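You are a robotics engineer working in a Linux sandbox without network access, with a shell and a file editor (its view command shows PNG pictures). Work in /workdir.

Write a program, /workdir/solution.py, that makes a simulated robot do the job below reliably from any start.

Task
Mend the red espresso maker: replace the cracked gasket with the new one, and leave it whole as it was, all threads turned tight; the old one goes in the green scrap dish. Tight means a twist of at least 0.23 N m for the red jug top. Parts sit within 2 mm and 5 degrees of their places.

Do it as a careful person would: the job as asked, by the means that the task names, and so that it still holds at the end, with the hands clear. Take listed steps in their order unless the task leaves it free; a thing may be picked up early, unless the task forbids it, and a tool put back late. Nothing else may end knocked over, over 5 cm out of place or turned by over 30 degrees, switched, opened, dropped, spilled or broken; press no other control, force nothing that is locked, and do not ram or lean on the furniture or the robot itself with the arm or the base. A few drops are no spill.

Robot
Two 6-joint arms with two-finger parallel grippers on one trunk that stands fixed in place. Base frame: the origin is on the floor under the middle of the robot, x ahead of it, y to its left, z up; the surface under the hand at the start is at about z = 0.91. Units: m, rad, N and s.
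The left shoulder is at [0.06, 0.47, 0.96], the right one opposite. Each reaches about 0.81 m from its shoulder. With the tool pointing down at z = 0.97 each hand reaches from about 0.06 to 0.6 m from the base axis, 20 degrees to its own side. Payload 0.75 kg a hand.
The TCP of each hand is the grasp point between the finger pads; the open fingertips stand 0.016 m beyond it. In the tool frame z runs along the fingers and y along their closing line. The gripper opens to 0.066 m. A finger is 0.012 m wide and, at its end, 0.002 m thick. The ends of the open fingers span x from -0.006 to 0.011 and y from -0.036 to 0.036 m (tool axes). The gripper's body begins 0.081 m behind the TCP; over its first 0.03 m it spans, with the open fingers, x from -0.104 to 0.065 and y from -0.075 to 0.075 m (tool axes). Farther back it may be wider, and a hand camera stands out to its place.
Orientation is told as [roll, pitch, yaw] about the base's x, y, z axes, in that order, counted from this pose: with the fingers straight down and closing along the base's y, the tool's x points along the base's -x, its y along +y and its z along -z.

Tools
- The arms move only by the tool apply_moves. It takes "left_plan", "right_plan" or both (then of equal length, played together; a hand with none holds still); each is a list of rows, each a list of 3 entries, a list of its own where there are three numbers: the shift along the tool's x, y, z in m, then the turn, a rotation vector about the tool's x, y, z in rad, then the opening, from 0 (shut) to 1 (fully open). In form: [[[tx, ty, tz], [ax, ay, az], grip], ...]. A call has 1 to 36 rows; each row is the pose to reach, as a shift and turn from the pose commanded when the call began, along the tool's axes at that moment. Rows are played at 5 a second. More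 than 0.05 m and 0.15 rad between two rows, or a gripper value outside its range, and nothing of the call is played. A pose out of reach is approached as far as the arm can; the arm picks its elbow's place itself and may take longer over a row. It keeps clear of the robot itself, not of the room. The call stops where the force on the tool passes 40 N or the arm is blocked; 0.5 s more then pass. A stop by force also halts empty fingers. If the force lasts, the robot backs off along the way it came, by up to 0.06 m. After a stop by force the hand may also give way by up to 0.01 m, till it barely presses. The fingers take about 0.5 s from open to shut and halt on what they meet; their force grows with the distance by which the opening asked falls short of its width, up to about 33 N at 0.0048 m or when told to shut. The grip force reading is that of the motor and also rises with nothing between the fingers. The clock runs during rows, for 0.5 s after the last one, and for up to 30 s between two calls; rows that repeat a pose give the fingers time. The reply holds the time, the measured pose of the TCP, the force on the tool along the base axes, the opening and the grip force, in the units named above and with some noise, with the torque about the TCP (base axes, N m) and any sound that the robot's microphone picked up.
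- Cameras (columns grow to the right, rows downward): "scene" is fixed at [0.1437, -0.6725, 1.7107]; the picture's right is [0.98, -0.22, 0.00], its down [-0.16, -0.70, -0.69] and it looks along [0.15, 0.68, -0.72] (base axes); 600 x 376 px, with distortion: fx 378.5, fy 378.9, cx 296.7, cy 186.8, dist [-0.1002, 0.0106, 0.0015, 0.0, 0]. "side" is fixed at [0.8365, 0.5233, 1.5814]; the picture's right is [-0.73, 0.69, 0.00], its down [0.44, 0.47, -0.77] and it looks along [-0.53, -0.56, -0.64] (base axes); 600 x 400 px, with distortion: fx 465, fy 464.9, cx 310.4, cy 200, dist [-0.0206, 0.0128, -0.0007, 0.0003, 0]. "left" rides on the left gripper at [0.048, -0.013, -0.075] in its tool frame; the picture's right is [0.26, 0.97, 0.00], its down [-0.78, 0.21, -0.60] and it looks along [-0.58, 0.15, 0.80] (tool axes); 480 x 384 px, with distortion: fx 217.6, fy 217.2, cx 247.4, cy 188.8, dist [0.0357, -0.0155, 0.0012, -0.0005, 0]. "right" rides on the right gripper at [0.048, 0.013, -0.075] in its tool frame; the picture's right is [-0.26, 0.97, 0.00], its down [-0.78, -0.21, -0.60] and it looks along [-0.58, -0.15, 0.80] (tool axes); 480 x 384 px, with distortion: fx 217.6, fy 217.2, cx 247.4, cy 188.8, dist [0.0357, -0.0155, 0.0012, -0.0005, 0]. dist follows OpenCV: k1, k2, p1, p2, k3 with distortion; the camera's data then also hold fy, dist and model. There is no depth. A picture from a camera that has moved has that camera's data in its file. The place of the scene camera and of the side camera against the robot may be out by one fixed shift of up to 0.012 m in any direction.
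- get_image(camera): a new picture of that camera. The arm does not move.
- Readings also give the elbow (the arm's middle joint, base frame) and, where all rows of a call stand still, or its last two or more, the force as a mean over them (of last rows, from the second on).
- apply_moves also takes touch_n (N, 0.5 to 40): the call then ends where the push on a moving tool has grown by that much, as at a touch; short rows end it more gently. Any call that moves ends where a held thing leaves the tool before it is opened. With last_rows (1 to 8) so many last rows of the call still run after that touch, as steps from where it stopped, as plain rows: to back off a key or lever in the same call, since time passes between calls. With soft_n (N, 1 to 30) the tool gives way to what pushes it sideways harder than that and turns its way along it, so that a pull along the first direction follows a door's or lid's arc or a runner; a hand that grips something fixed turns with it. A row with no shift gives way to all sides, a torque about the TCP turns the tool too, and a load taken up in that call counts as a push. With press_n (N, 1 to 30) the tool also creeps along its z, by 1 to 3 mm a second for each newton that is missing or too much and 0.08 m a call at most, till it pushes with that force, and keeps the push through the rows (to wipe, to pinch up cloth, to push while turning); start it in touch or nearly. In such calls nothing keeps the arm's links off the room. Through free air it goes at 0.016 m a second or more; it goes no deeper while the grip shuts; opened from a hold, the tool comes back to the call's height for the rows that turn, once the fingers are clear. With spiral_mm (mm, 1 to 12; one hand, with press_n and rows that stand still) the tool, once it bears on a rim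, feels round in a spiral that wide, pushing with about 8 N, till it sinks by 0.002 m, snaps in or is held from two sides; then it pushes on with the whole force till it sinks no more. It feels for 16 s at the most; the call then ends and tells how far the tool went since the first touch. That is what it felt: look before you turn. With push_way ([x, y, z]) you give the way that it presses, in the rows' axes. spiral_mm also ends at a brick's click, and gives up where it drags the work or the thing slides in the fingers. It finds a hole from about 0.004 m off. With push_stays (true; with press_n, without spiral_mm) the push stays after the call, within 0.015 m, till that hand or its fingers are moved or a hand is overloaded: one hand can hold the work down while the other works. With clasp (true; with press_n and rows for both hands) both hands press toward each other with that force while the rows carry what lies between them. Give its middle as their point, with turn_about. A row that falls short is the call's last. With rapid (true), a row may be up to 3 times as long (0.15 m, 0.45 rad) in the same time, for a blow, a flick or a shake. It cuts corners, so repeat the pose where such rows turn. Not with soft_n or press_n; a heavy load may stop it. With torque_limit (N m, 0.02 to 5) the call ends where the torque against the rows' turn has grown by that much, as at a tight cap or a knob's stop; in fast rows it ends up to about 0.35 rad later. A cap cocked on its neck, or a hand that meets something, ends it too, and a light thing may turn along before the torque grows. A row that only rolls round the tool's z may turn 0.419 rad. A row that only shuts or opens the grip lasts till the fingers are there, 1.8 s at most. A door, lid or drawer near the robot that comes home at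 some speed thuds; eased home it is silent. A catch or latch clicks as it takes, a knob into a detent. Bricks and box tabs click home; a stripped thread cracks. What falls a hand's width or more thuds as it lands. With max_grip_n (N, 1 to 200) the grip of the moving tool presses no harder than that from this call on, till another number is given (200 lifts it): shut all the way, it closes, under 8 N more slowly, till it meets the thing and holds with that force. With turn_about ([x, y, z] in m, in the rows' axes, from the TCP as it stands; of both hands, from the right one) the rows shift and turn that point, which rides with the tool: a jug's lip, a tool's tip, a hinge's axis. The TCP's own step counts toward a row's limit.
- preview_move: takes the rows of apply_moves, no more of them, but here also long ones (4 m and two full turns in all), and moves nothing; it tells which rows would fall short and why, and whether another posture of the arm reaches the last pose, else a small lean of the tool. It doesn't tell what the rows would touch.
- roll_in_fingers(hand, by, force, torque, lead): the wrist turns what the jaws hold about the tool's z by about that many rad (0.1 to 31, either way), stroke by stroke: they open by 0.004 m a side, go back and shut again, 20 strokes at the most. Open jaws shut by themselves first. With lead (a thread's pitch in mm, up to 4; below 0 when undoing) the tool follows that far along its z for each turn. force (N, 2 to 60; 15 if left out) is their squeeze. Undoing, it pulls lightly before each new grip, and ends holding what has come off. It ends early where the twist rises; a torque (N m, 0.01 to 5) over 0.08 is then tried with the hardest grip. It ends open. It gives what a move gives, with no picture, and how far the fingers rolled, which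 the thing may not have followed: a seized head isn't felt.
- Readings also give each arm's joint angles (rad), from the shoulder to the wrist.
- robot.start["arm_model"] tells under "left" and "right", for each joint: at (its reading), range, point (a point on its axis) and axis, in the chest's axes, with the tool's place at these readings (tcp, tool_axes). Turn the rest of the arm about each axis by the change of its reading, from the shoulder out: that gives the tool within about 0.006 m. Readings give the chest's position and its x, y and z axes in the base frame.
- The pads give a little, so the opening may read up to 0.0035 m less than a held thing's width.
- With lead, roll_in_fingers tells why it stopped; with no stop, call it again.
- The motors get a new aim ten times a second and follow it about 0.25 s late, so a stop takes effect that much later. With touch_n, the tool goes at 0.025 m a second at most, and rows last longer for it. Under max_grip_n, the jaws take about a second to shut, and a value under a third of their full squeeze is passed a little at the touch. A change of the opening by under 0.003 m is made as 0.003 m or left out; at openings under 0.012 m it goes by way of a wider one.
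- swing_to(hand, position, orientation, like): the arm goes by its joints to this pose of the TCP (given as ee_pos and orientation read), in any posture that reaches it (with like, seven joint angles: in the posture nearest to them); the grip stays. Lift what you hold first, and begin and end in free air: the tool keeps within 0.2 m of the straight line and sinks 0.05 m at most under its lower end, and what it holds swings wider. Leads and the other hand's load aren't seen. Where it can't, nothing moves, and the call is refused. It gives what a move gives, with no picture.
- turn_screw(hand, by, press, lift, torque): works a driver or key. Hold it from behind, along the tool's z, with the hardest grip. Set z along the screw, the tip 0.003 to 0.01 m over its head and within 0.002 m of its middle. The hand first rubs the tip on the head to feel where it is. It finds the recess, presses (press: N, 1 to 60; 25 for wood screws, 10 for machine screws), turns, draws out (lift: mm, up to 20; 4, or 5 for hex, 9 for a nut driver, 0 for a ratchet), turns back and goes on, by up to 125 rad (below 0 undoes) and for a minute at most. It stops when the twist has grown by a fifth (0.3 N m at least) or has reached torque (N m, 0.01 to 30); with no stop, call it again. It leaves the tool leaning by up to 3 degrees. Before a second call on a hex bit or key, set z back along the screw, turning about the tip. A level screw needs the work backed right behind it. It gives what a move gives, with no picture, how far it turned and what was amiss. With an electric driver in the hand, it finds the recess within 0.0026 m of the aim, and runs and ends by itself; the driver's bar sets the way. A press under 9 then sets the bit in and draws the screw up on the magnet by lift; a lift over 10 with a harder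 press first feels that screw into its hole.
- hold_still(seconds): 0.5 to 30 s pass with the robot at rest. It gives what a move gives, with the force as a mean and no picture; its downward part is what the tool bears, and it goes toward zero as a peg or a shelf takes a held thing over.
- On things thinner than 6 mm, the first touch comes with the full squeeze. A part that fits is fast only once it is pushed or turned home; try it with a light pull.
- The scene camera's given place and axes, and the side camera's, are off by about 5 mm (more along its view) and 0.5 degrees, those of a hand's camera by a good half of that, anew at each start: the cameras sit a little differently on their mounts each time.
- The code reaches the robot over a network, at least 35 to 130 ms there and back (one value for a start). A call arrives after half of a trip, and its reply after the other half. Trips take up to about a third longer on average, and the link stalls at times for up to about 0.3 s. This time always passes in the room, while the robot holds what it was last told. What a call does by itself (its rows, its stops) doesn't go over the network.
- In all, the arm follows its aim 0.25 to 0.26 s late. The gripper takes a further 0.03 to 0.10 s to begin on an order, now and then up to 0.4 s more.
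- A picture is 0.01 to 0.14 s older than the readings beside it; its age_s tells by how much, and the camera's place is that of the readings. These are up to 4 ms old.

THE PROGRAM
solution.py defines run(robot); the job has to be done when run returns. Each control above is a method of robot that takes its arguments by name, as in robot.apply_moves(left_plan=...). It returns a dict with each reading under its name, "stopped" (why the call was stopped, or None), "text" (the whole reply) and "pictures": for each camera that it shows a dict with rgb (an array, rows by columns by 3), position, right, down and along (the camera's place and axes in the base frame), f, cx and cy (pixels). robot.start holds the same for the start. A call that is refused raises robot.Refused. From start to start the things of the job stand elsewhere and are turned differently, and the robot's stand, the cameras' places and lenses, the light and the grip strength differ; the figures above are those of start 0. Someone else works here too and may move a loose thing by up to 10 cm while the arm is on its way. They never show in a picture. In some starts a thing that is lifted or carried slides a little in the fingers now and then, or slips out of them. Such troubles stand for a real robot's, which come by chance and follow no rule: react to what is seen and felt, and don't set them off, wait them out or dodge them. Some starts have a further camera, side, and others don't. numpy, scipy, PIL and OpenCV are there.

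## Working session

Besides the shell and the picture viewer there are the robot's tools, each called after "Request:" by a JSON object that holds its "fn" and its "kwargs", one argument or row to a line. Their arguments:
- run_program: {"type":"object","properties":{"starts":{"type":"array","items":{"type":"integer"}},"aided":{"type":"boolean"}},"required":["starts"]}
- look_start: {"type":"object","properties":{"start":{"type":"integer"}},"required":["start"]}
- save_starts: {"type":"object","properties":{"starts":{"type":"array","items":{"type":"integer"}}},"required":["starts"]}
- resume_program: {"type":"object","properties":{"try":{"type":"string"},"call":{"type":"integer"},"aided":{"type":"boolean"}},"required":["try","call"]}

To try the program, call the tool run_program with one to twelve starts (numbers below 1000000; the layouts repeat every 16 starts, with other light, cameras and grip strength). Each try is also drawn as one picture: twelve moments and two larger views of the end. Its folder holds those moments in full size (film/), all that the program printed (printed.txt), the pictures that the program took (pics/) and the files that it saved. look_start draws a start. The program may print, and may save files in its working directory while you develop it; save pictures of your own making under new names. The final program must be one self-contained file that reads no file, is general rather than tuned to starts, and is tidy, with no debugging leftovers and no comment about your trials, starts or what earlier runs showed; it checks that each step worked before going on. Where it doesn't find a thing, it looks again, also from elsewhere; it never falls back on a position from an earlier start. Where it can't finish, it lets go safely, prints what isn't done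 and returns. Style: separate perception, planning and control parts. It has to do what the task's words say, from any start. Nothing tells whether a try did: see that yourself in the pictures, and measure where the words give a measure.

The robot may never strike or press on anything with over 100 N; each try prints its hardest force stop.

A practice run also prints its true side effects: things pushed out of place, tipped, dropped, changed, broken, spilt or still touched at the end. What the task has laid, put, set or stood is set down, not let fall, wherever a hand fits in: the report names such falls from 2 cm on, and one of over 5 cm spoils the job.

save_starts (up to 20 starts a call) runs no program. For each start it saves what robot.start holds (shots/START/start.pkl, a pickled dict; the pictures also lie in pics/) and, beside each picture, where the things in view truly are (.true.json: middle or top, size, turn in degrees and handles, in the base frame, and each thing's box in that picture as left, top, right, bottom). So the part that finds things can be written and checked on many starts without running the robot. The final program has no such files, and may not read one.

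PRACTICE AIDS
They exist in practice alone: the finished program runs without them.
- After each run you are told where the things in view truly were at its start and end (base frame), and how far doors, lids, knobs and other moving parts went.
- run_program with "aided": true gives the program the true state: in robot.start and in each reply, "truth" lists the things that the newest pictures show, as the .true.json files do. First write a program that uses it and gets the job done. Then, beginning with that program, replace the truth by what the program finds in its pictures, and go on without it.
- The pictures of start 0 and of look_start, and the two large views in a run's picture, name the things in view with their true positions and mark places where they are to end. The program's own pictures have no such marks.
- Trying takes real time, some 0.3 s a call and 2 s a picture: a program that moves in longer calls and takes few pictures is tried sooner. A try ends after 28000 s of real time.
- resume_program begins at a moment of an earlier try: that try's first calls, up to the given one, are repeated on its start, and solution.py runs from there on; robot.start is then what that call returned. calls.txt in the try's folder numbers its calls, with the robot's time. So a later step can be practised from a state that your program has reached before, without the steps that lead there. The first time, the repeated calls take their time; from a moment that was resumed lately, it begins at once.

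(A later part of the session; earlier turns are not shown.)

```bash
cd /workdir; ls; ls src dev; wc -l src/*.py; cat dev/mk.sh; ls runs | tail -30
```

```text
__pycache__
dev
pics
runs
shots
solution.py
src
start0
dev:
b1.py
b2.py
b3.py
base.py
ck.py
common.py
crank.py
e1.py
e10.py
e11.py
e12.py
e13.py
e14.py
e15.py
e16.py
e17.py
e18.py
e19.py
e2.py
e20.py
e21.py
e22.py
e23.py
e3.py
e4.py
e5.py
e6.py
e7.py
e8.py
e9.py
f1.py
fq.py
gk.py
h1.py
hm.py
hm2.py
hook.py
hook2.py
j1.py
j2.py
k1.py
k2.py
kin.py
lay.py
lg.py
lib.py
loc.py
mk.sh
mont.py
ov.py
p1.py
p2.py
pl.py
pl2.py
r1.py
r2.py
r3.py
r4.py
s1.py
s2.py
s3.py
s4.py
s5.py
s6.py
show.sh
sp.py
src_explore
src_v1
surv0.pkl
surv1.pkl
surv10.pkl
surv11.pkl
surv12.pkl
surv13.pkl
surv14.pkl
surv15.pkl
surv2.pkl
surv3.pkl
surv4.pkl
surv5.pkl
surv6.pkl
surv7.pkl
surv8.pkl
surv9.pkl
sv.py
t1.py
t2.py
t3.py
t4.py
t5.py
t6.py
t7.py
t8.py
th.py
tj.py
tr.py
ts.py
tt.py
tw.py
v1.py
v2.py
v3.py
va.py
views.py
vw.py
world0.pkl
world1.pkl
world10.pkl
world11.pkl
world12.pkl
world13.pkl
world14.pkl
world15.pkl
world2.pkl
world3.pkl
world4.pkl
world5.pkl
world6.pkl
world7.pkl
world8.pkl
world9.pkl
x1.py
x2.py
x3.py
x4.py
x5.py
x6.py
x7.py
zp.py
zt.py

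src:
a_geometry.py
b_counter.py
c_things.py
c_world.py
d_chain.py
e_plans.py
f_arm.py
g_hands.py
h_job.py
   149 src/a_geometry.py
   320 src/b_counter.py
   392 src/c_things.py
   211 src/c_world.py
   123 src/d_chain.py
   390 src/e_plans.py
   228 src/f_arm.py
   251 src/g_hands.py
   335 src/h_job.py
  2399 total
#!/bin/bash
# mk.sh VERBOSE [RESUME] [LAST] [extra file]
cd /workdir
(cat src/*.py; echo "VERBOSE = ${1:-0}; RESUME = ${2:-None}; LAST = ${3:-99}"; cat dev/hook2.py; [ -n "$4" ] && cat $4) > solution.py
python3 -m py_compile solution.py && python3 -m pyflakes solution.py 2>/dev/null | head
037_start0
038_start0
039_start0
040_start0
041_start0
042_start1
042_start2
042_start3
042_start4
043_start1
043_start10
043_start11
043_start12
043_start13
043_start14
043_start2
043_start5
043_start6
043_start7
043_start8
043_start9
044_start2
045_start6
046_start2
047_start6
048_start1
048_start2
048_start3
048_start4
048_start6
```

```bash
cd /workdir; cat src/h_job.py
```

```text
# ----------------------------------------------------------------------------
# Control: the job
# ----------------------------------------------------------------------------

HOLD_SLACK = np.array([0.0007, 0.0007, 0.001, 0.015, 0.015, 0.02])
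HOLD_WIDTHS = (0.0595, 0.0642)
CRANK_SLACK = np.array([0.0015, 0.001, 0.0015, 0.015, 0.015, 0.03])
TIGHT_TORQUE = 0.55
LOOSENING_TORQUE = 1.6
LONGEST_STROKE = 5.2
OVERTURN = 0.6
SNUG = math.radians(50)
FIRST_CRANK = math.radians(125)


class Job:
    def __init__(self, robot):
        self.link, self.world = Link(robot), World()
        self.hands = Hands(self.link, self.world)
        self.arms, self.planner = self.hands.arms, self.hands.planner
        self.setup = None

    def steps(self):
        return [("find the things", self.survey),
                ("take the jug off", self.take_jug_off),
                ("lay the filter plate aside", self.park_plate),
                ("put the cracked gasket in the dish", self.scrap_gasket),
                ("fit the new gasket", lambda: self.fit("new gasket")),
                ("put the filter plate back", lambda: self.fit("plate")),
                ("put the jug back", self.fit_jug),
                ("screw the jug tight", self.tighten),
                ("stand the pot where it stood", self.restore)]

    # Finding the things

    def survey(self):
        world = self.world
        if not world.counter.views:
            self.map_counter()
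        self.discover("jug")
        self.scale_map()
        for name in BLOCKS:
            self.discover(name)
        world.note("new gasket", lying("new gasket", world.places["box"].p, FLOORS["box"]))
        world.chart()

    def map_counter(self):
        counter = self.world.counter
        counter.add(View("scene", self.link.robot.start["pictures"]["scene"]))
        for arm in self.arms.values():
            views = []
            for pose in lookouts(arm.hand):
                arm.swing(arm.chain.posture(pose))
                views.append(arm.look())
                if views[-1].located:
                    counter.add(views[-1])
            arm.mount = fit_mount(arm.nominal_mount, views) or arm.mount
            for view in views:
                view.mount = arm.mount
        counter.adjust()
        self._relearn()

    def discover(self, name):
        """Finds a thing in the pictures so far, or else in more pictures from other places."""
        further = [(hand, pose) for hand in HANDS for pose in lookouts(hand, FURTHER_LOOKOUTS)]
        while not self.world.discover(name):
            if not further:
                raise Trouble(f"the {name} is not to be found")
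            hand, pose = further.pop(0)
            arm = self.hands.alone(hand)
            self.hands.travel(arm, arm.chain.leaned(pose))
            view = arm.look()
            if view.located:
                self.world.counter.add(view)

    def scale_map(self):
        """Takes the map's scale from the jug's known size in a close view."""
        world = self.world
        for roll in (0.0, 0.5, -0.5, 1.0):
            jug = world.jug_on(world.places["boiler"])
            arm = self.hands.alone(self.planner.nearest_hand(jug.p))
            self.hands.travel(arm, arm.chain.leaned(above(arm.chain, jug.p, 0.185, roll)))
            view = arm.look()
            seen, size, share = fit_edges(view, jug, [0.03, 0.03, 0, 0, 0, 0], jug_edges, (25, 15, 8, 4, 3), True)
            say("size", size, share)
            if view.located and share > 0.6 and apart(seen, jug) < 0.02:
                world.counter.add(view)
                world.counter.rescale(seen.p, 1 / size)
                self._relearn()
                world.note("jug", handle_yaw(view, seen))
                return
            world.note("jug", find_jug(view, jug) or jug)
        raise Trouble("the red espresso maker can't be seen from near")

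    def _relearn(self):
        for arm in self.arms.values():
            arm.forget()
            for view in self.world.counter.views:
                if view.camera == arm.hand:
                    arm.learn(view)

    # Two hands at the pot

    def arrange(self):
        """Stands the pot so that both hands can work at it."""
        world, boiler = self.world, self.world.places["boiler"]
        self.setup = setup = self.planner.setup()
        say("setup", setup.worker, setup.boiler, math.degrees(setup.way))
        if apart(boiler, setup.boiler) > 0.002 or abs(wrapped(boiler.yaw - setup.boiler.yaw)) > 0.02:
            self.hands.bring("jug", [world.jug_on(setup.boiler)], keep_turn=True)
        if apart(world.places["boiler"], setup.boiler) > 0.012:
            raise Setback("the pot does not stand where it was put")

    @contextmanager
    def boiler_held(self):
        """The helper grips the boiler's waist from the side, and presses it on the counter."""
        world, arm, way = self.world, self.arms[self.setup.helper], self.setup.way
        self.hands.travel(arm, holder_pose(world.places["boiler"], way, WATCH_BACK), FULL_OPENING)
        reached = WATCH_BACK
        try:
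            for back, ease in ((0.06, 4), (0.04, 2), (0.018, 1), (0.0, 1)):
                if not world.align(arm.look()):
                    raise Missing("jug")
                goal, reached = holder_pose(world.places["boiler"], way, back), back
                arm.move(goal, 0.003 + back / 5)
                arm.settle(goal, ease * HOLD_SLACK)
            world.touched()
            say("holder", arm.shut())
            if not HOLD_WIDTHS[0] < arm.opening < HOLD_WIDTHS[1]:
                raise Setback("the fingers did not close on the boiler's waist")
            arm.relax(rows=3, press=13)
            yield
        finally:
            arm.open()
            arm.follow([holder_pose(world.places["boiler"], way, back) for back in np.arange(reached, WATCH_BACK + 0.001, 0.008)])

    def crank(self, sense, span, limit):
        """Turns the held pot's jug with the worker's open hand, till the torque passes a limit. Gives the last torque."""
        world, hands, arm = self.world, self.hands, self.arms[self.setup.worker]
        jug = world.places["jug"]
        span = min(span, HANDLE_SWEEP - sense * wrapped(jug.yaw - self.setup.way))
        span, spanner = best_spanner(arm.chain, jug, sense, span)
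        hands.travel(arm, arm.chain.leaned(spanner.pose(jug, 0, SPANNER_SLACK, 0.05)), FULL_OPENING)
        angle, torque = 0.0, 0.0
        try:
            for up in (0.022, 0.0):
                jug = hands.confirm(arm, "jug")
                goal = spanner.pose(jug, 0, SPANNER_SLACK, up)
                arm.move(goal, 0.005 + up / 4)
                arm.settle(goal, CRANK_SLACK)
            arm.move(spanner.pose(jug), twist=0.04)
            while angle < span - 0.01 and torque < limit:
                step = (0.04 if torque > 0.25 else 0.1) if sense < 0 else (0.12 if angle < 0.4 else 0.3)
                step = min(step, span - angle)
                if arm.follow([spanner.pose(jug, angle + step * share) for share in (0.25, 0.5, 0.75, 1)]):
                    raise Setback("the hand was stopped at the jug's handle")
                angle, torque = angle + step, arm.wrist_torque
                say("crank", angle, torque, self.hands.other(arm).opening, truth("jug"), truth("boiler"))
        finally:
            angle = max(0.0, angle + sense * wrapped(arm.pose.yaw - spanner.pose(jug, angle).yaw))
            world.turn_jug(sense * angle)
            up = max(0.0, arm.pose.height - spanner.pose(jug).height - 0.002)
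            arm.move(spanner.pose(jug, angle, SPANNER_SLACK, up), twist=0.05)
            arm.move(arm.chain.leaned(arm.pose.shifted(UP * (0.04 - up))), 0.008)
        return torque

    def twirl(self, arm, angle):
        """Turns the jug by its knob in one stroke, and keeps hold of it."""
        jug = self.world.places["jug"]
        spin = bearing(jug.p - arm.chain.shoulder) - angle / 2 - jug.yaw
        self.hands.take(arm, "jug", Pose([0, 0, 0]).spun(spin) @ grip_on("jug", arm.hand, 0))
        before = arm.pose.height
        arm.screw(angle, SEATS["jug"] * angle / THREAD, 22 if angle > 0 else 14)
        say("twirl", angle, arm.wrist_torque, arm.pose.height - before)
        self.world.turn_jug(angle)

    def read_valve(self, arm):
        for pose in valve_lookouts(arm.chain, self.world.places["boiler"]):
            self.hands.travel(arm, pose)
            view = arm.look()
            if (self.world.twist is None or self.world.recheck("jug", view)) and self.world.read_valve(view):
                say("valve", self.world.places["boiler"], self.world.twist and math.degrees(self.world.twist))
                return
        raise Trouble("the boiler's valve is not to be found")

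    def loosen(self):
        self.arrange()
        with self.boiler_held():
            torque = self.crank(1, CRANK_SPAN, LOOSENING_TORQUE)
        if torque > LOOSENING_TORQUE:
            raise Setback("the jug does not come loose")

    def take_jug_off(self):
        """Screws the jug off by its knob, while the helper watches whether the boiler stays behind; then stands it aside."""
        world, hands = self.world, self.hands
        if world.twist is None:
            return
        if world.twist < SNUG:
            self.loosen()
        if apart(world.places["boiler"], self.setup.boiler) > 0.02:
            self.arrange()
        worker, helper = self.arms[self.setup.worker], self.arms[self.setup.helper]
        hands.travel(helper, holder_pose(world.places["boiler"], self.setup.way, WATCH_BACK))
        if THREAD + OVERTURN - world.twist > LONGEST_STROKE:
            self.twirl(worker, (THREAD + OVERTURN - world.twist) / 2)
            hands.let_go(worker, "jug")
        self.twirl(worker, max(OVERTURN, THREAD + OVERTURN - world.twist))
        worker.relax()
        standing = worker.pose
        hands.held = hands.held._replace(grip=world.places["jug"].inverse() @ standing)
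        worker.rise(0.019, 0.003)
        if not shows_old_gasket(helper.look(), world.places["boiler"]):
            worker.move(standing.shifted(UP * -0.002), 0.003)
            hands.let_go(worker, "jug")
            self.read_valve(worker)
            if world.twist < FIRST_CRANK - 0.3:
                self.loosen()
            raise Setback("the jug does not come off")
        world.opened()
        hands.retire(helper)
        hands.deliver(self.planner.jug_stand(hands.held))

    # The parts

    def park_plate(self):
        world = self.world
        if world.off_seat("plate") < 0.06:
            self.hands.bring("plate", self.planner.parking("plate", self.planner.nearest_hand(world.places["boiler"].p)))

    def scrap_gasket(self):
        world, name = self.world, "old gasket"
        if world.off_seat(name) < 0.005:
            self.hands.unseat(name)
        if not world.in_dish(name):
            self.hands.bring(name, [lying(name, world.places["dish"].p, FLOORS["dish"])], "dish")
        if not world.in_dish(name):
            raise Setback("the cracked gasket does not lie in the dish")

    def fit(self, name):
        """Lays a flat part in its seat on the boiler."""
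        world = self.world
        if world.off_seat(name) > 0.004:
            self.hands.bring(name, [world.seat(name)], "boiler")
        if world.off_seat(name) < 0.004 and (name == "plate" or not world.seated(name)):
            self.centre(name)
        if not world.seated(name):
            raise Setback(f"the {name} does not lie in its seat")

    def centre(self, name):
        """Lines a part up with the boiler's neck, by closing the fingers lightly on both, twice crosswise."""
        world, hands = self.world, self.hands
        arm = hands.alone(self.planner.nearest_hand(world.places["boiler"].p))
        for roll in (-math.pi / 4, math.pi / 4):
            hands.travel(arm, above(arm.chain, world.places["boiler"].p, 0.075, roll), FULL_OPENING)
            middle = (hands.confirm(arm, name).p + world.places["boiler"].p) / 2
            goal = above(arm.chain, middle, 0.0555, roll)
            arm.settle(goal.shifted(UP * 0.014), 3 * HOLD_SLACK)
            arm.move(goal, 0.004)
            arm.settle(goal, np.array([0.0015, 0.0007, 0.0012, 0.01, 0.02, 0.1]))
            say("centre", arm.shut(5))
            arm.open()
            arm.rise(0.02)
        hands.confirm(arm, name)

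    def fit_jug(self):
        world = self.world
        if world.twist is None:
            self.read_valve(self.hands.alone(self.planner.nearest_hand(world.places["boiler"].p)))
            self.hands.bring("jug", [world.seat("jug").spun(THREAD + OVERTURN)], "boiler", keep_turn=True)

    def spin_down(self):
        """Screws the jug down by its knob, till it is snug or the boiler turns along."""
        world, hands = self.world, self.hands
        arm = hands.alone(self.planner.nearest_hand(world.places["jug"].p))
        for _ in range(3):
            before = world.twist
            strokes = math.ceil((before - SNUG) / LONGEST_STROKE) if before > FIRST_CRANK else 0
            for _ in range(strokes):
                self.twirl(arm, (SNUG - before) / strokes)
                hands.let_go(arm, "jug")
            self.read_valve(arm)
            if world.twist < FIRST_CRANK or abs(before - world.twist) < 0.5:
                return

    def tighten(self):
        self.spin_down()
        self.arrange()
        with self.boiler_held():
            torque = self.crank(-1, math.inf, TIGHT_TORQUE)
        if torque < TIGHT_TORQUE:
            raise Setback("the jug does not get tight")
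        height = self.hands.inspect(self.arms[self.setup.worker], "jug").height
        say("tight", torque, math.degrees(self.world.twist), height)
        if height > 0.003:
            raise Trouble("the jug jams high on its thread")

    def restore(self):
        world = self.world
        if apart(world.places["boiler"], world.home) > 0.02 or abs(wrapped(world.places["jug"].yaw - world.home.yaw)) > 0.25:
            self.hands.bring("jug", [world.home], keep_turn=True)

    # Going through the steps

    def persist(self, step):
        """Does a step, which takes up its work again wherever a setback has left it."""
        for attempts_left in reversed(range(6)):
            try:
                return step()
            except Setback as setback:
                say("SETBACK", setback)
                self.hands.set_down()
                if not attempts_left:
                    raise
                if isinstance(setback, Missing):
                    self.hands.search(setback.name)

    def withdraw(self):
        with suppress(Trouble):
            self.hands.set_down()
        for arm in sorted(self.arms.values(), key=lambda arm: -arm.pose.height):
            with suppress(Trouble):
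                self.hands.retire(arm)


def run(robot):
    job = Job(robot)
    steps = job.steps()
    try:
        while steps:
            job.persist(steps[0][1])
            del steps[0]
    except Trouble as trouble:
        print(f"Stopped, as {trouble}. Not done: {'; '.join(what for what, _ in steps)}.")
    finally:
        job.withdraw()
```

```bash
cd /workdir; cat src/a_geometry.py src/c_world.py src/f_arm.py
```

```text
import math
from collections import namedtuple
from contextlib import contextmanager, suppress

import cv2
import numpy as np
from scipy.ndimage import map_coordinates
from scipy.optimize import least_squares
from scipy.spatial.transform import Rotation

HANDS = ("left", "right")
UP = np.array([0.0, 0.0, 1.0])
COUNTER = 0.91
FULL_OPENING = 0.066
TOOL_DOWN = np.diag([-1.0, 1.0, -1.0])


class Trouble(Exception):
    """A step did not work and could not be made good."""


class Setback(Trouble):
    """A step did not work, but may be tried again."""


class Missing(Setback):
    def __init__(self, name):
        super().__init__(f"the {name} is not where it was")
        self.name = name


# ----------------------------------------------------------------------------
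# Geometry
# ----------------------------------------------------------------------------

def turn(vector):
    return cv2.Rodrigues(np.asarray(vector, float))[0]


def turn_of(matrix):
    return Rotation.from_matrix(matrix).as_rotvec()


def squared_up(matrix):
    u, _, vt = np.linalg.svd(matrix)
    return u @ vt


def unit(vector):
    return vector / np.maximum(np.linalg.norm(vector, axis=-1, keepdims=True), 1e-12)


def norm(vector):
    return float(np.linalg.norm(vector))


def wrapped(angle):
    return (angle + math.pi) % (2 * math.pi) - math.pi


def heading(angle):
    return np.array([math.cos(angle), math.sin(angle), 0.0])


def bearing(vector):
    return math.atan2(vector[1], vector[0])


def tool_axes(roll, pitch, yaw):
    return Rotation.from_euler("xyz", [roll, pitch, yaw]).as_matrix() @ TOOL_DOWN


def circle(radius, height, count=72):
    angle = np.linspace(0, 2 * math.pi, count, endpoint=False)
    return np.c_[radius * np.cos(angle), radius * np.sin(angle), np.full(count, height)]


def disc(radius):
    return cv2.getStructuringElement(cv2.MORPH_ELLIPSE, (2 * radius + 1, 2 * radius + 1))


class Pose:
    """A place p and axes R (as columns)."""

    def __init__(self, p, R=None):
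        self.p = np.array(p, float)
        self.R = np.eye(3) if R is None else np.array(R, float)

    def __matmul__(self, other):
        return Pose(self.p + self.R @ other.p, self.R @ other.R)

    def inverse(self):
        return Pose(-self.R.T @ self.p, self.R.T)

    def outward(self, points):
        return np.asarray(points) @ self.R.T + self.p

    def inward(self, points):
        return (np.asarray(points) - self.p) @ self.R

    def shifted(self, shift):
        return Pose(self.p + shift, self.R)

    def nudged(self, step):
        return Pose(self.p + step[:3], turn(step[3:]) @ self.R)

    def step_to(self, other):
        return np.r_[other.p - self.p, turn_of(other.R @ self.R.T)]

    def swung(self, centre, vector):
        r = turn(vector)
        return Pose(centre + r @ (self.p - centre), r @ self.R)

    def spun(self, angle):
        return Pose(self.p, self.R @ turn(UP * angle))

    @property
    def height(self):
        return float(self.p[2] - COUNTER)

    @property
    def yaw(self):
        return bearing(self.R[:, 0])

    @property
    def tilt(self):
        return math.acos(min(1.0, self.R[2, 2]))


def upright(x, y, height=0.0, yaw=0.0):
    return Pose([x, y, COUNTER + height], turn(UP * yaw))


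def levelled(pose):
    return upright(pose.p[0], pose.p[1], pose.height, pose.yaw)


def between(first, last, stride, twist):
    """Poses along the straight way from the first to the last, which is among them."""
    step = first.step_to(last)
    count = max(1, math.ceil(max(norm(step[:3]) / stride, norm(step[3:]) / twist)))
    return [first.nudged(step * k / count) for k in range(1, count + 1)]


def apart(first, second):
    """The distance between two poses, seen from above."""
    return norm((first.p - second.p)[:2])




# ----------------------------------------------------------------------------
# Perception: what is known of the whole scene
# ----------------------------------------------------------------------------

# Upright cylinders that cover each thing, in its own frame: x, bottom, top, radius.
RING_SOLIDS = [[0.0, -RING_THICKNESS, 0.0, RING_OUTER]]
SOLIDS = {"boiler": [[0.0, 0.0, 0.067, 0.039]],
          "jug": [[0.0, 0.049, 0.140, 0.038], [0.0, 0.140, 0.157, 0.009], [-0.040, 0.120, 0.131, 0.006],
                  [0.049, 0.114, 0.128, 0.008], [0.063, 0.077, 0.125, 0.007]],
          "plate": [[0.0, -0.0031, 0.0021, 0.028]],
          "old gasket": RING_SOLIDS,
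          "new gasket": RING_SOLIDS,
          "dish": [[0.0, 0.0, 0.018, 0.070]],
          "box": [[x, 0.0, 0.024, 0.028] for x in (-0.025, 0.0, 0.025)]}
WORKTOP = np.array([[0.0, 0.0, 0.0, COUNTER, 10.0]])

# Heights of the floors that things are laid on, and of each part's frame in its seat on the boiler.
FLOORS = {"dish": 0.004, "box": 0.020}
SEATS = {"old gasket": 0.0625, "new gasket": 0.0625, "plate": 0.0644, "jug": 0.006}
FLAT_PARTS = ("old gasket", "new gasket", "plate")
SHADES = {"old gasket": brownness, "new gasket": whiteness}
THREAD = 3 * math.pi


def placed(shape, pose):
    """A thing's cylinders in the base frame: x, y, bottom, top, radius."""
    shape = np.array(shape)
    feet = pose.outward(np.c_[shape[:, 0], np.zeros(len(shape)), shape[:, 1]])
    return np.c_[feet, feet[:, 2] + shape[:, 2] - shape[:, 1], shape[:, 3]]


def lying(name, place, floor=0.0):
    return upright(place[0], place[1], floor - SOLIDS[name][0][1])


def as_it_lies(pose):
    return pose if pose.tilt > ASKEW else levelled(pose)


def lies_as_seated(name, pose):
    return abs(pose.height - SEATS[name]) < 0.0015 and pose.tilt < 0.02


class World:
    """Where the things are, as far as the pictures have told."""

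    def __init__(self):
        self.counter = CounterMap()
        self.places = {}
        self.twist = 0.0  # How far the jug is unscrewed from tight; None while it is off.
        self.home = None  # Where the boiler stood when the pot was first touched.
        self.room_map = None
        self.front = None  # The x of the counter's front edge.

    # What follows from the places

    def solids(self, *without):
        return np.vstack([np.zeros((0, 5))] + [placed(SOLIDS[name], pose) for name, pose in self.places.items()
                                                if name not in without])

    def load(self, name):
        """The things that come along when this one is lifted."""
        return ["jug", "boiler"] if name == "jug" and self.twist is not None else [name]

    def seat(self, name):
        return self.places["boiler"].shifted(UP * SEATS[name])

    def off_seat(self, name):
        """How far a part that lies on the open boiler is from its middle; infinite if it lies elsewhere."""
        place = self.places.get(name)
        on_top = place is not None and abs(place.height - SEATS[name]) < 0.01
        return apart(place, self.places["boiler"]) if on_top else math.inf

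    def seated(self, name):
        return self.off_seat(name) < 0.0016 and lies_as_seated(name, self.places[name])

    def in_dish(self, name):
        place = self.places[name]
        return apart(place, self.places["dish"]) < 0.03 and place.height < 0.012 and place.tilt < 0.1

    def jug_on(self, boiler):
        """The jug's pose as it is now screwed on, for a pose of the boiler."""
        return boiler.shifted(UP * SEATS["jug"] * np.clip(self.twist / THREAD, 0, 1)).spun(self.twist)

    def chart(self):
        """Works out the room on the counter, with the things of the job thought away."""
        bare = self.counter.bare()
        extent = cv2.fillConvexPoly(np.zeros_like(bare), cv2.convexHull(cv2.findNonZero(cv2.erode(bare, disc(8)))), 1)
        for x, y, _, _, radius in self.solids("jug"):
            column, row = (np.array([x, y]) - MAP_ORIGIN) / MAP_STEP
            cv2.circle(bare, (round(column), round(row)), round((radius + 0.022) / MAP_STEP), 1, -1)
        bare = cv2.morphologyEx(bare, cv2.MORPH_CLOSE, disc(12)) & cv2.dilate(extent, disc(5))
        self.front = MAP_ORIGIN[0] + MAP_STEP * np.median(bare.argmax(1)[bare.any(1)])
        self.room_map = cv2.distanceTransform(np.pad(bare[1:-1, 1:-1], 1), cv2.DIST_L2, 5) * MAP_STEP

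    def room(self, points):
        """How far points are from the counter's edge and from everything that is no part of the job."""
        cells = (np.atleast_2d(points)[:, :2] - MAP_ORIGIN) / MAP_STEP
        return map_coordinates(self.room_map, cells.T[::-1], order=0)

    # Changes

    def note(self, name, pose):
        if name == "jug" and self.twist is not None:
            self.places["boiler"] = upright(pose.p[0], pose.p[1], 0, pose.yaw - self.twist)
        elif name == "boiler" or name == "plate" and lies_as_seated(name, pose):
            shift = (pose.p - self.places["boiler"].p) * [1, 1, 0]
            stack = ["boiler"] + [part for part in FLAT_PARTS if self.off_seat(part) < 0.015]
            self.places.update({part: self.places[part].shifted(shift) for part in stack})
        self.places[name] = pose

    def touched(self):
        self.home = self.home or self.places["boiler"]

    def turn_jug(self, angle):
        """Notes that the jug has been turned on its thread."""
        self.twist += angle
        self.places["jug"] = self.jug_on(self.places["boiler"])

    def opened(self):
        """Notes that the jug has come off, and lays bare the parts that were shut in."""
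        self.twist = None
        self.places.update({name: self.seat(name) for name in ("old gasket", "plate")})

    def put(self, name, pose):
        """Notes that a thing has been let go. A jug that stands on the boiler is at the start of its thread."""
        boiler = self.places["boiler"]
        if self.load(name) == ["jug"] and apart(pose, boiler) < 0.015:
            for part in FLAT_PARTS:
                if self.off_seat(part) < 0.015:
                    del self.places[part]
            self.twist = THREAD + (pose.yaw - boiler.yaw - THREAD) % (2 * math.pi)
            self.places["jug"] = self.jug_on(boiler)
        else:
            self.note(name, pose)

    def dropped(self, name, pose):
        self.put(name, lying(self.load(name)[-1], pose.p).spun(pose.yaw))

    # Looking

    def discover(self, name):
        """Looks for a large thing in all the views of the map; tells whether it was seen."""
        views = self.counter.views
        sightings = [find_block(views, name)] if name in BLOCKS else (find_jug(view, None) for view in views[::-1])
        pose = next(filter(None, sightings), None)
        if pose is not None:
            self.note(name, pose)
        return pose is not None

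    def sight_held(self, name, view, guess, fingertips):
        """The pose of a thing in the fingers, which may have slid from the guess; None if it isn't seen."""
        if name == "plate":
            return self.sight(name, view, guess, 0.008)
        if name in SHADES:
            ring, share = fit_ring(view, SHADES[name], guess, [0.0003, 0.0003, 0.0005, 0.1, 0.1, 0.1], (9, 5, 2.5, 2), fingertips)
            return ring if share > RING_FIT else None
        jug, _, share = fit_edges(view, guess, [0.003, 0.003, 0.003, 0, 0, 0], jug_edges, (15, 8, 4, 3))
        return jug if share > 0.6 else None

    def sight(self, name, view, guess, reach):
        """A thing's pose in a view, within reach of the guess; None if it isn't seen there."""
        if name == "jug":
            return find_jug(view, guess)
        if name == "boiler":
            return find_funnel(view, guess, reach)
        if name in BLOCKS:
            pose = find_block([view], name)
            return guess if pose and apart(pose, guess) < 0.01 else pose
        pose = find_plate(view, guess, reach) if name == "plate" else find_ring(view, SHADES[name], guess, reach)
        return pose and pose.spun(guess.yaw - pose.yaw)

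    def recheck(self, name, view):
        """Looks for a thing at its last known place, then wherever it may have come to lie; tells whether it was seen."""
        last = self.places[name]
        guesses = [(last, 0.015)]
        if name == "boiler":
            if self.off_seat("plate") < 0.015:
                return self.recheck("plate", view)
            guesses.append((last, 0.12))
        elif name in FLAT_PARTS:
            guesses += [(lying(name, last.p, floor), 0.13) for floor in (0.0, FLOORS["box"], LIP_HEIGHT)]
        for guess, reach in guesses:
            pose = self.sight(name, view, guess, reach)
            if pose is not None and self.room(pose.p)[0] > 0:
                boiler = name in SHADES and pose.height > 0.05 and find_funnel(view, upright(*pose.p[:2]), 0.03)
                if boiler:
                    self.note("boiler", boiler.spun(self.places["boiler"].yaw))
                self.note(name, pose)
                return True
        return False

    def align(self, view):
        """Corrects the pot's place across the line of sight of a view from the side; tells whether it was there."""
        jug = self.places["jug"]
        seen, _, share = fit_edges(view, jug, [0.003, 0.003, 0.003, 0, 0, 0], jug_edges, (12, 8, 4, 3))
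        across = unit(np.cross(UP, jug.p - view.pose.p))
        if share > 0.4:
            self.note("jug", jug.shifted(across * (across @ (seen.p - jug.p))))
        return share > 0.4

    def read_valve(self, view):
        """Takes the boiler's turn from its valve, and the least twist that agrees with it; tells whether it did."""
        boiler = valve_yaw(view, self.places["boiler"])
        if boiler is not None:
            self.places["boiler"] = boiler
            if self.twist is not None:
                self.twist = math.pi / 2 + wrapped(self.places["jug"].yaw - boiler.yaw - math.pi / 2)
        return boiler is not None
# ----------------------------------------------------------------------------
# Control: one arm
# ----------------------------------------------------------------------------

class Link:
    """The robot, with its latest readings."""

    def __init__(self, robot):
        self.robot = robot
        self.readings = robot.start

    def call(self, name, **arguments):
        try:
            reply = getattr(self.robot, name)(**arguments)
        except self.robot.Refused as refusal:
            raise Setback(f"{name} was refused: {refusal}")
        if "left_ee_pos" in reply:
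            self.readings = reply
        return reply

    def view(self, camera):
        return View(camera, self.call("get_image", camera=camera)["pictures"][camera])


class Arm:
    """Moves a hand to true poses. The joints' zero errors are learned from located pictures, and the friction's
    dead band is made up for in the commands."""

    def __init__(self, link, hand, counter):
        self.link, self.hand, self.counter = link, hand, counter
        start = link.robot.start
        self.chain = Chain(start, hand)
        self.nominal_mount = self.chain.tool.inverse() @ View(hand, start["pictures"][hand]).told
        self.mount = self.nominal_mount
        self.forget()
        self.command = self.read_q()
        self.grip = min(1.0, self.opening / FULL_OPENING)
        self.stickiness = np.full((2, 6), 0.85)

    # What is known about the arm

    def reading(self, name):
        return self.link.readings[f"{self.hand}_{name}"]

    @property
    def opening(self):
        return float(self.reading("opening"))

    def read_q(self):
        """The joint angles, whose readings come in coarse steps, refined by the reading of the tool's pose."""
        q = np.array(self.reading("joint angles"))[JOINTS]
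        pose, jacobian = self.chain.jacobian(q)
        miss = pose.step_to(Pose(self.reading("ee_pos"), tool_axes(*self.reading("orientation"))))
        noise = np.diag(np.repeat([0.2, 2.5], 3) ** 2)
        return q + jacobian.T @ np.linalg.solve(jacobian @ jacobian.T + noise, miss)

    @property
    def wrist_torque(self):
        return float(STIFFNESS[5] * abs(self.read_q() - self.command)[5])

    @property
    def balls(self):
        return hand_balls(self.pose, self.opening)

    def forget(self):
        self.errors = np.zeros(9)
        self.doubt = np.diag(np.r_[0.02, 0.02, 0.03, 0.06, 0.04, 0.04, 0.008, 0.008, 0.004] ** 2)
        self.learned_at = None

    def pose_at(self, q):
        return self.chain.pose(q + self.errors[:6]).shifted(self.errors[6:])

    @property
    def pose(self):
        return self.pose_at(self.read_q())

    def q_for(self, goal, near=None):
        near = self.read_q() if near is None else near
        q, miss = self.chain.solve(goal.shifted(-self.errors[6:]), near + self.errors[:6])
        return q - self.errors[:6], miss

    def learn(self, view):
        """Kalman step on the joints' zero errors and the arm's place in the map."""
        if self.learned_at is not None:
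            moved = np.minimum(np.abs(view.q - self.learned_at), 0.3) + 0.01
            self.doubt = self.doubt + np.diag(np.r_[moved * 0.02 ** 2, [moved.max() * 0.001 ** 2] * 3])
        self.learned_at = view.q
        seen = view.pose @ self.mount.inverse()
        before = self.errors
        for _ in range(2):
            jacobian = np.c_[self.chain.jacobian(view.q + self.errors[:6])[1], np.eye(6)[:, :3]]
            miss = self.pose_at(view.q).step_to(seen) + jacobian @ (self.errors - before)
            noise = np.diag(np.repeat([0.0002, 0.001], 3) ** 2)
            gain = self.doubt @ jacobian.T @ np.linalg.inv(jacobian @ self.doubt @ jacobian.T + noise)
            self.errors = before + gain @ miss
        self.doubt = (np.eye(9) - gain @ jacobian) @ self.doubt

    def look(self):
        """A picture from this hand, located on the counter if that can be done."""
        view = self.link.view(self.hand)
        view.q, view.opening, view.mount = self.read_q(), self.opening, self.mount
        view.pose = self.pose @ self.mount
        if self.counter.locate(view, wide=self.learned_at is None):
            self.learn(view)
        return view

    # Moves

    def sag_and_band(self, q):
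        lever = self.chain.load(q)
        sag = lever * [0, 0.07, 0.027, 0, 0, 0]
        band = np.array([0.003, 0.004, 0.004, 0.004, 0.005, 0.005]) + np.abs(lever) * [0, 0.055, 0.025, 0, 0, 0]
        return sag, band

    def _rows(self, commands, grip):
        base = self.chain.pose(self.command).inverse()
        steps = [base @ self.chain.pose(q) for q in commands]
        return [[step.p.tolist(), turn_of(step.R).tolist(), float(grip)] for step in steps]

    def play(self, commands, grip=None, **options):
        """Sends joint commands as rows; tells why the call was stopped, if it was."""
        self.grip = self.grip if grip is None else grip
        for first in range(0, len(commands), 36):
            part = commands[first:first + 36]
            reply = self.link.call("apply_moves", **{f"{self.hand}_plan": self._rows(part, self.grip)}, **options)
            self.command = part[-1]
            if reply["stopped"]:
                self.command = self.read_q()
                with suppress(Setback):
                    self.swing(self.command)
                return reply["stopped"]
        return None

    def _spaced(self, commands, stride=0.04, twist=0.12):
        """The commands with more put between them where a row would be too long."""
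        spaced, last = [], self.command
        for q in commands:
            step = self.chain.pose(last).step_to(self.chain.pose(q))
            count = max(1, math.ceil(max(norm(step[:3]) / stride, norm(step[3:]) / twist, np.abs(q - last).max() / 0.3)))
            spaced += [last + (q - last) * k / count for k in range(1, count + 1)]
            last = q
        return spaced

    def _led(self, path):
        """Commands that bring the joints along a path in spite of sag and friction."""
        commands, at = [], self.read_q()
        for q in path:
            sag, band = self.sag_and_band(q)
            commands.append(q - sag + band * np.clip((q - at) / 0.003, -1, 1))
            at = np.where(np.abs(q - at) > 0.003, q, at)
        return commands

    def follow(self, poses, rest=1):
        """Goes through poses that lie close together, and stays some rows at the last one."""
        q, path = self.read_q(), []
        for pose in poses:
            q, miss = self.q_for(pose, q)
            if miss > 0.002:
                raise Setback(f"the {self.hand} arm does not reach")
            path.append(q)
        commands = self._spaced(self._led(path))
        return self.play(commands + commands[-1:] * rest)

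    def move(self, goal, stride=0.015, twist=0.1):
        return self.follow(between(self.pose, goal, stride, twist))

    def rise(self, height, stride=0.01):
        return self.move(self.pose.shifted(UP * height), stride)

    def screw(self, angle, rise, press):
        """Rolls the wrist about the vertical, while the tool presses down and rises with a thread."""
        first = self.read_q()
        last = self.q_for(self.pose.shifted(UP * rise))[0]
        last[5] += math.copysign(angle, angle * self.chain.jacobian(first)[1][5, 5])
        lead = self.chain.give(first, press) - self.sag_and_band(first)[0]
        return self.play(self._spaced([first + lead] * 2 + [last + lead] * 2))

    def swing(self, q):
        """Goes by the joints to these angles; this also fixes the commanded pose anew."""
        command = self._led([q])[0]
        pose = self.chain.pose(command)
        orientation = Rotation.from_matrix(pose.R @ TOOL_DOWN).as_euler("xyz")
        reply = self.link.call("swing_to", hand=self.hand, position=pose.p.tolist(), orientation=orientation.tolist(),
                               like=np.insert(command, 2, 0.0).tolist())
        self.command = self.read_q() if reply["stopped"] else command
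        if reply["stopped"]:
            raise Setback(f"the {self.hand} arm was stopped")

    def relax(self, grip=None, rows=1, press=0.0, **options):
        """Commands the place where the arm is, so that it neither creeps nor pushes, or only presses down."""
        q = self.read_q()
        command = q - self.sag_and_band(q)[0] + self.chain.give(q, press)
        return self.play(self._spaced([command]) + [command] * (rows - 1), grip, **options)

    def shut(self, force=200):
        self.play([self.command] * (3 if force > 30 else 6), 0.0, max_grip_n=force)
        return self.opening

    def open(self, width=FULL_OPENING):
        self.relax(width / FULL_OPENING, 4, max_grip_n=200)

    def miss(self, goal):
        """The step from the tool to a goal, along and about the goal's own axes."""
        return (self.pose.step_to(goal).reshape(2, 3) @ goal.R).ravel()

    def settle(self, goal, slack, tries=20):
        """Fine positioning in free air, till the miss is within the slack on each of the tool's axes."""
        for attempt in range(tries):
            q, miss = self.read_q(), self.miss(goal) / slack
            if np.abs(miss).max() < 1:
                if attempt:
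                    return True
                self.relax()
                continue
            effect = np.kron(np.eye(2), goal.R.T) @ self.chain.jacobian(q + self.errors[:6])[1] / slack[:, None]
            step = best_joint_step(effect, miss)
            way, driven = np.sign(step), np.flatnonzero(step)
            sag, band = self.sag_and_band(q)
            edges = (way > 0).astype(int), np.arange(6)
            rest = q + step - sag
            drive = self._spaced([rest + way * band * self.stickiness[edges]])
            if self.play(drive + drive[-1:] * 3 + [rest]):
                return False
            short = (q + step - self.read_q()) * way + 0.002 * (np.abs(self.read_q() - q) < 0.3 * np.abs(step))
            self.stickiness[edges] = np.clip(self.stickiness[edges] + 0.3 * np.isin(range(6), driven) * short / band, 0.4, 1.6)
        return False
```

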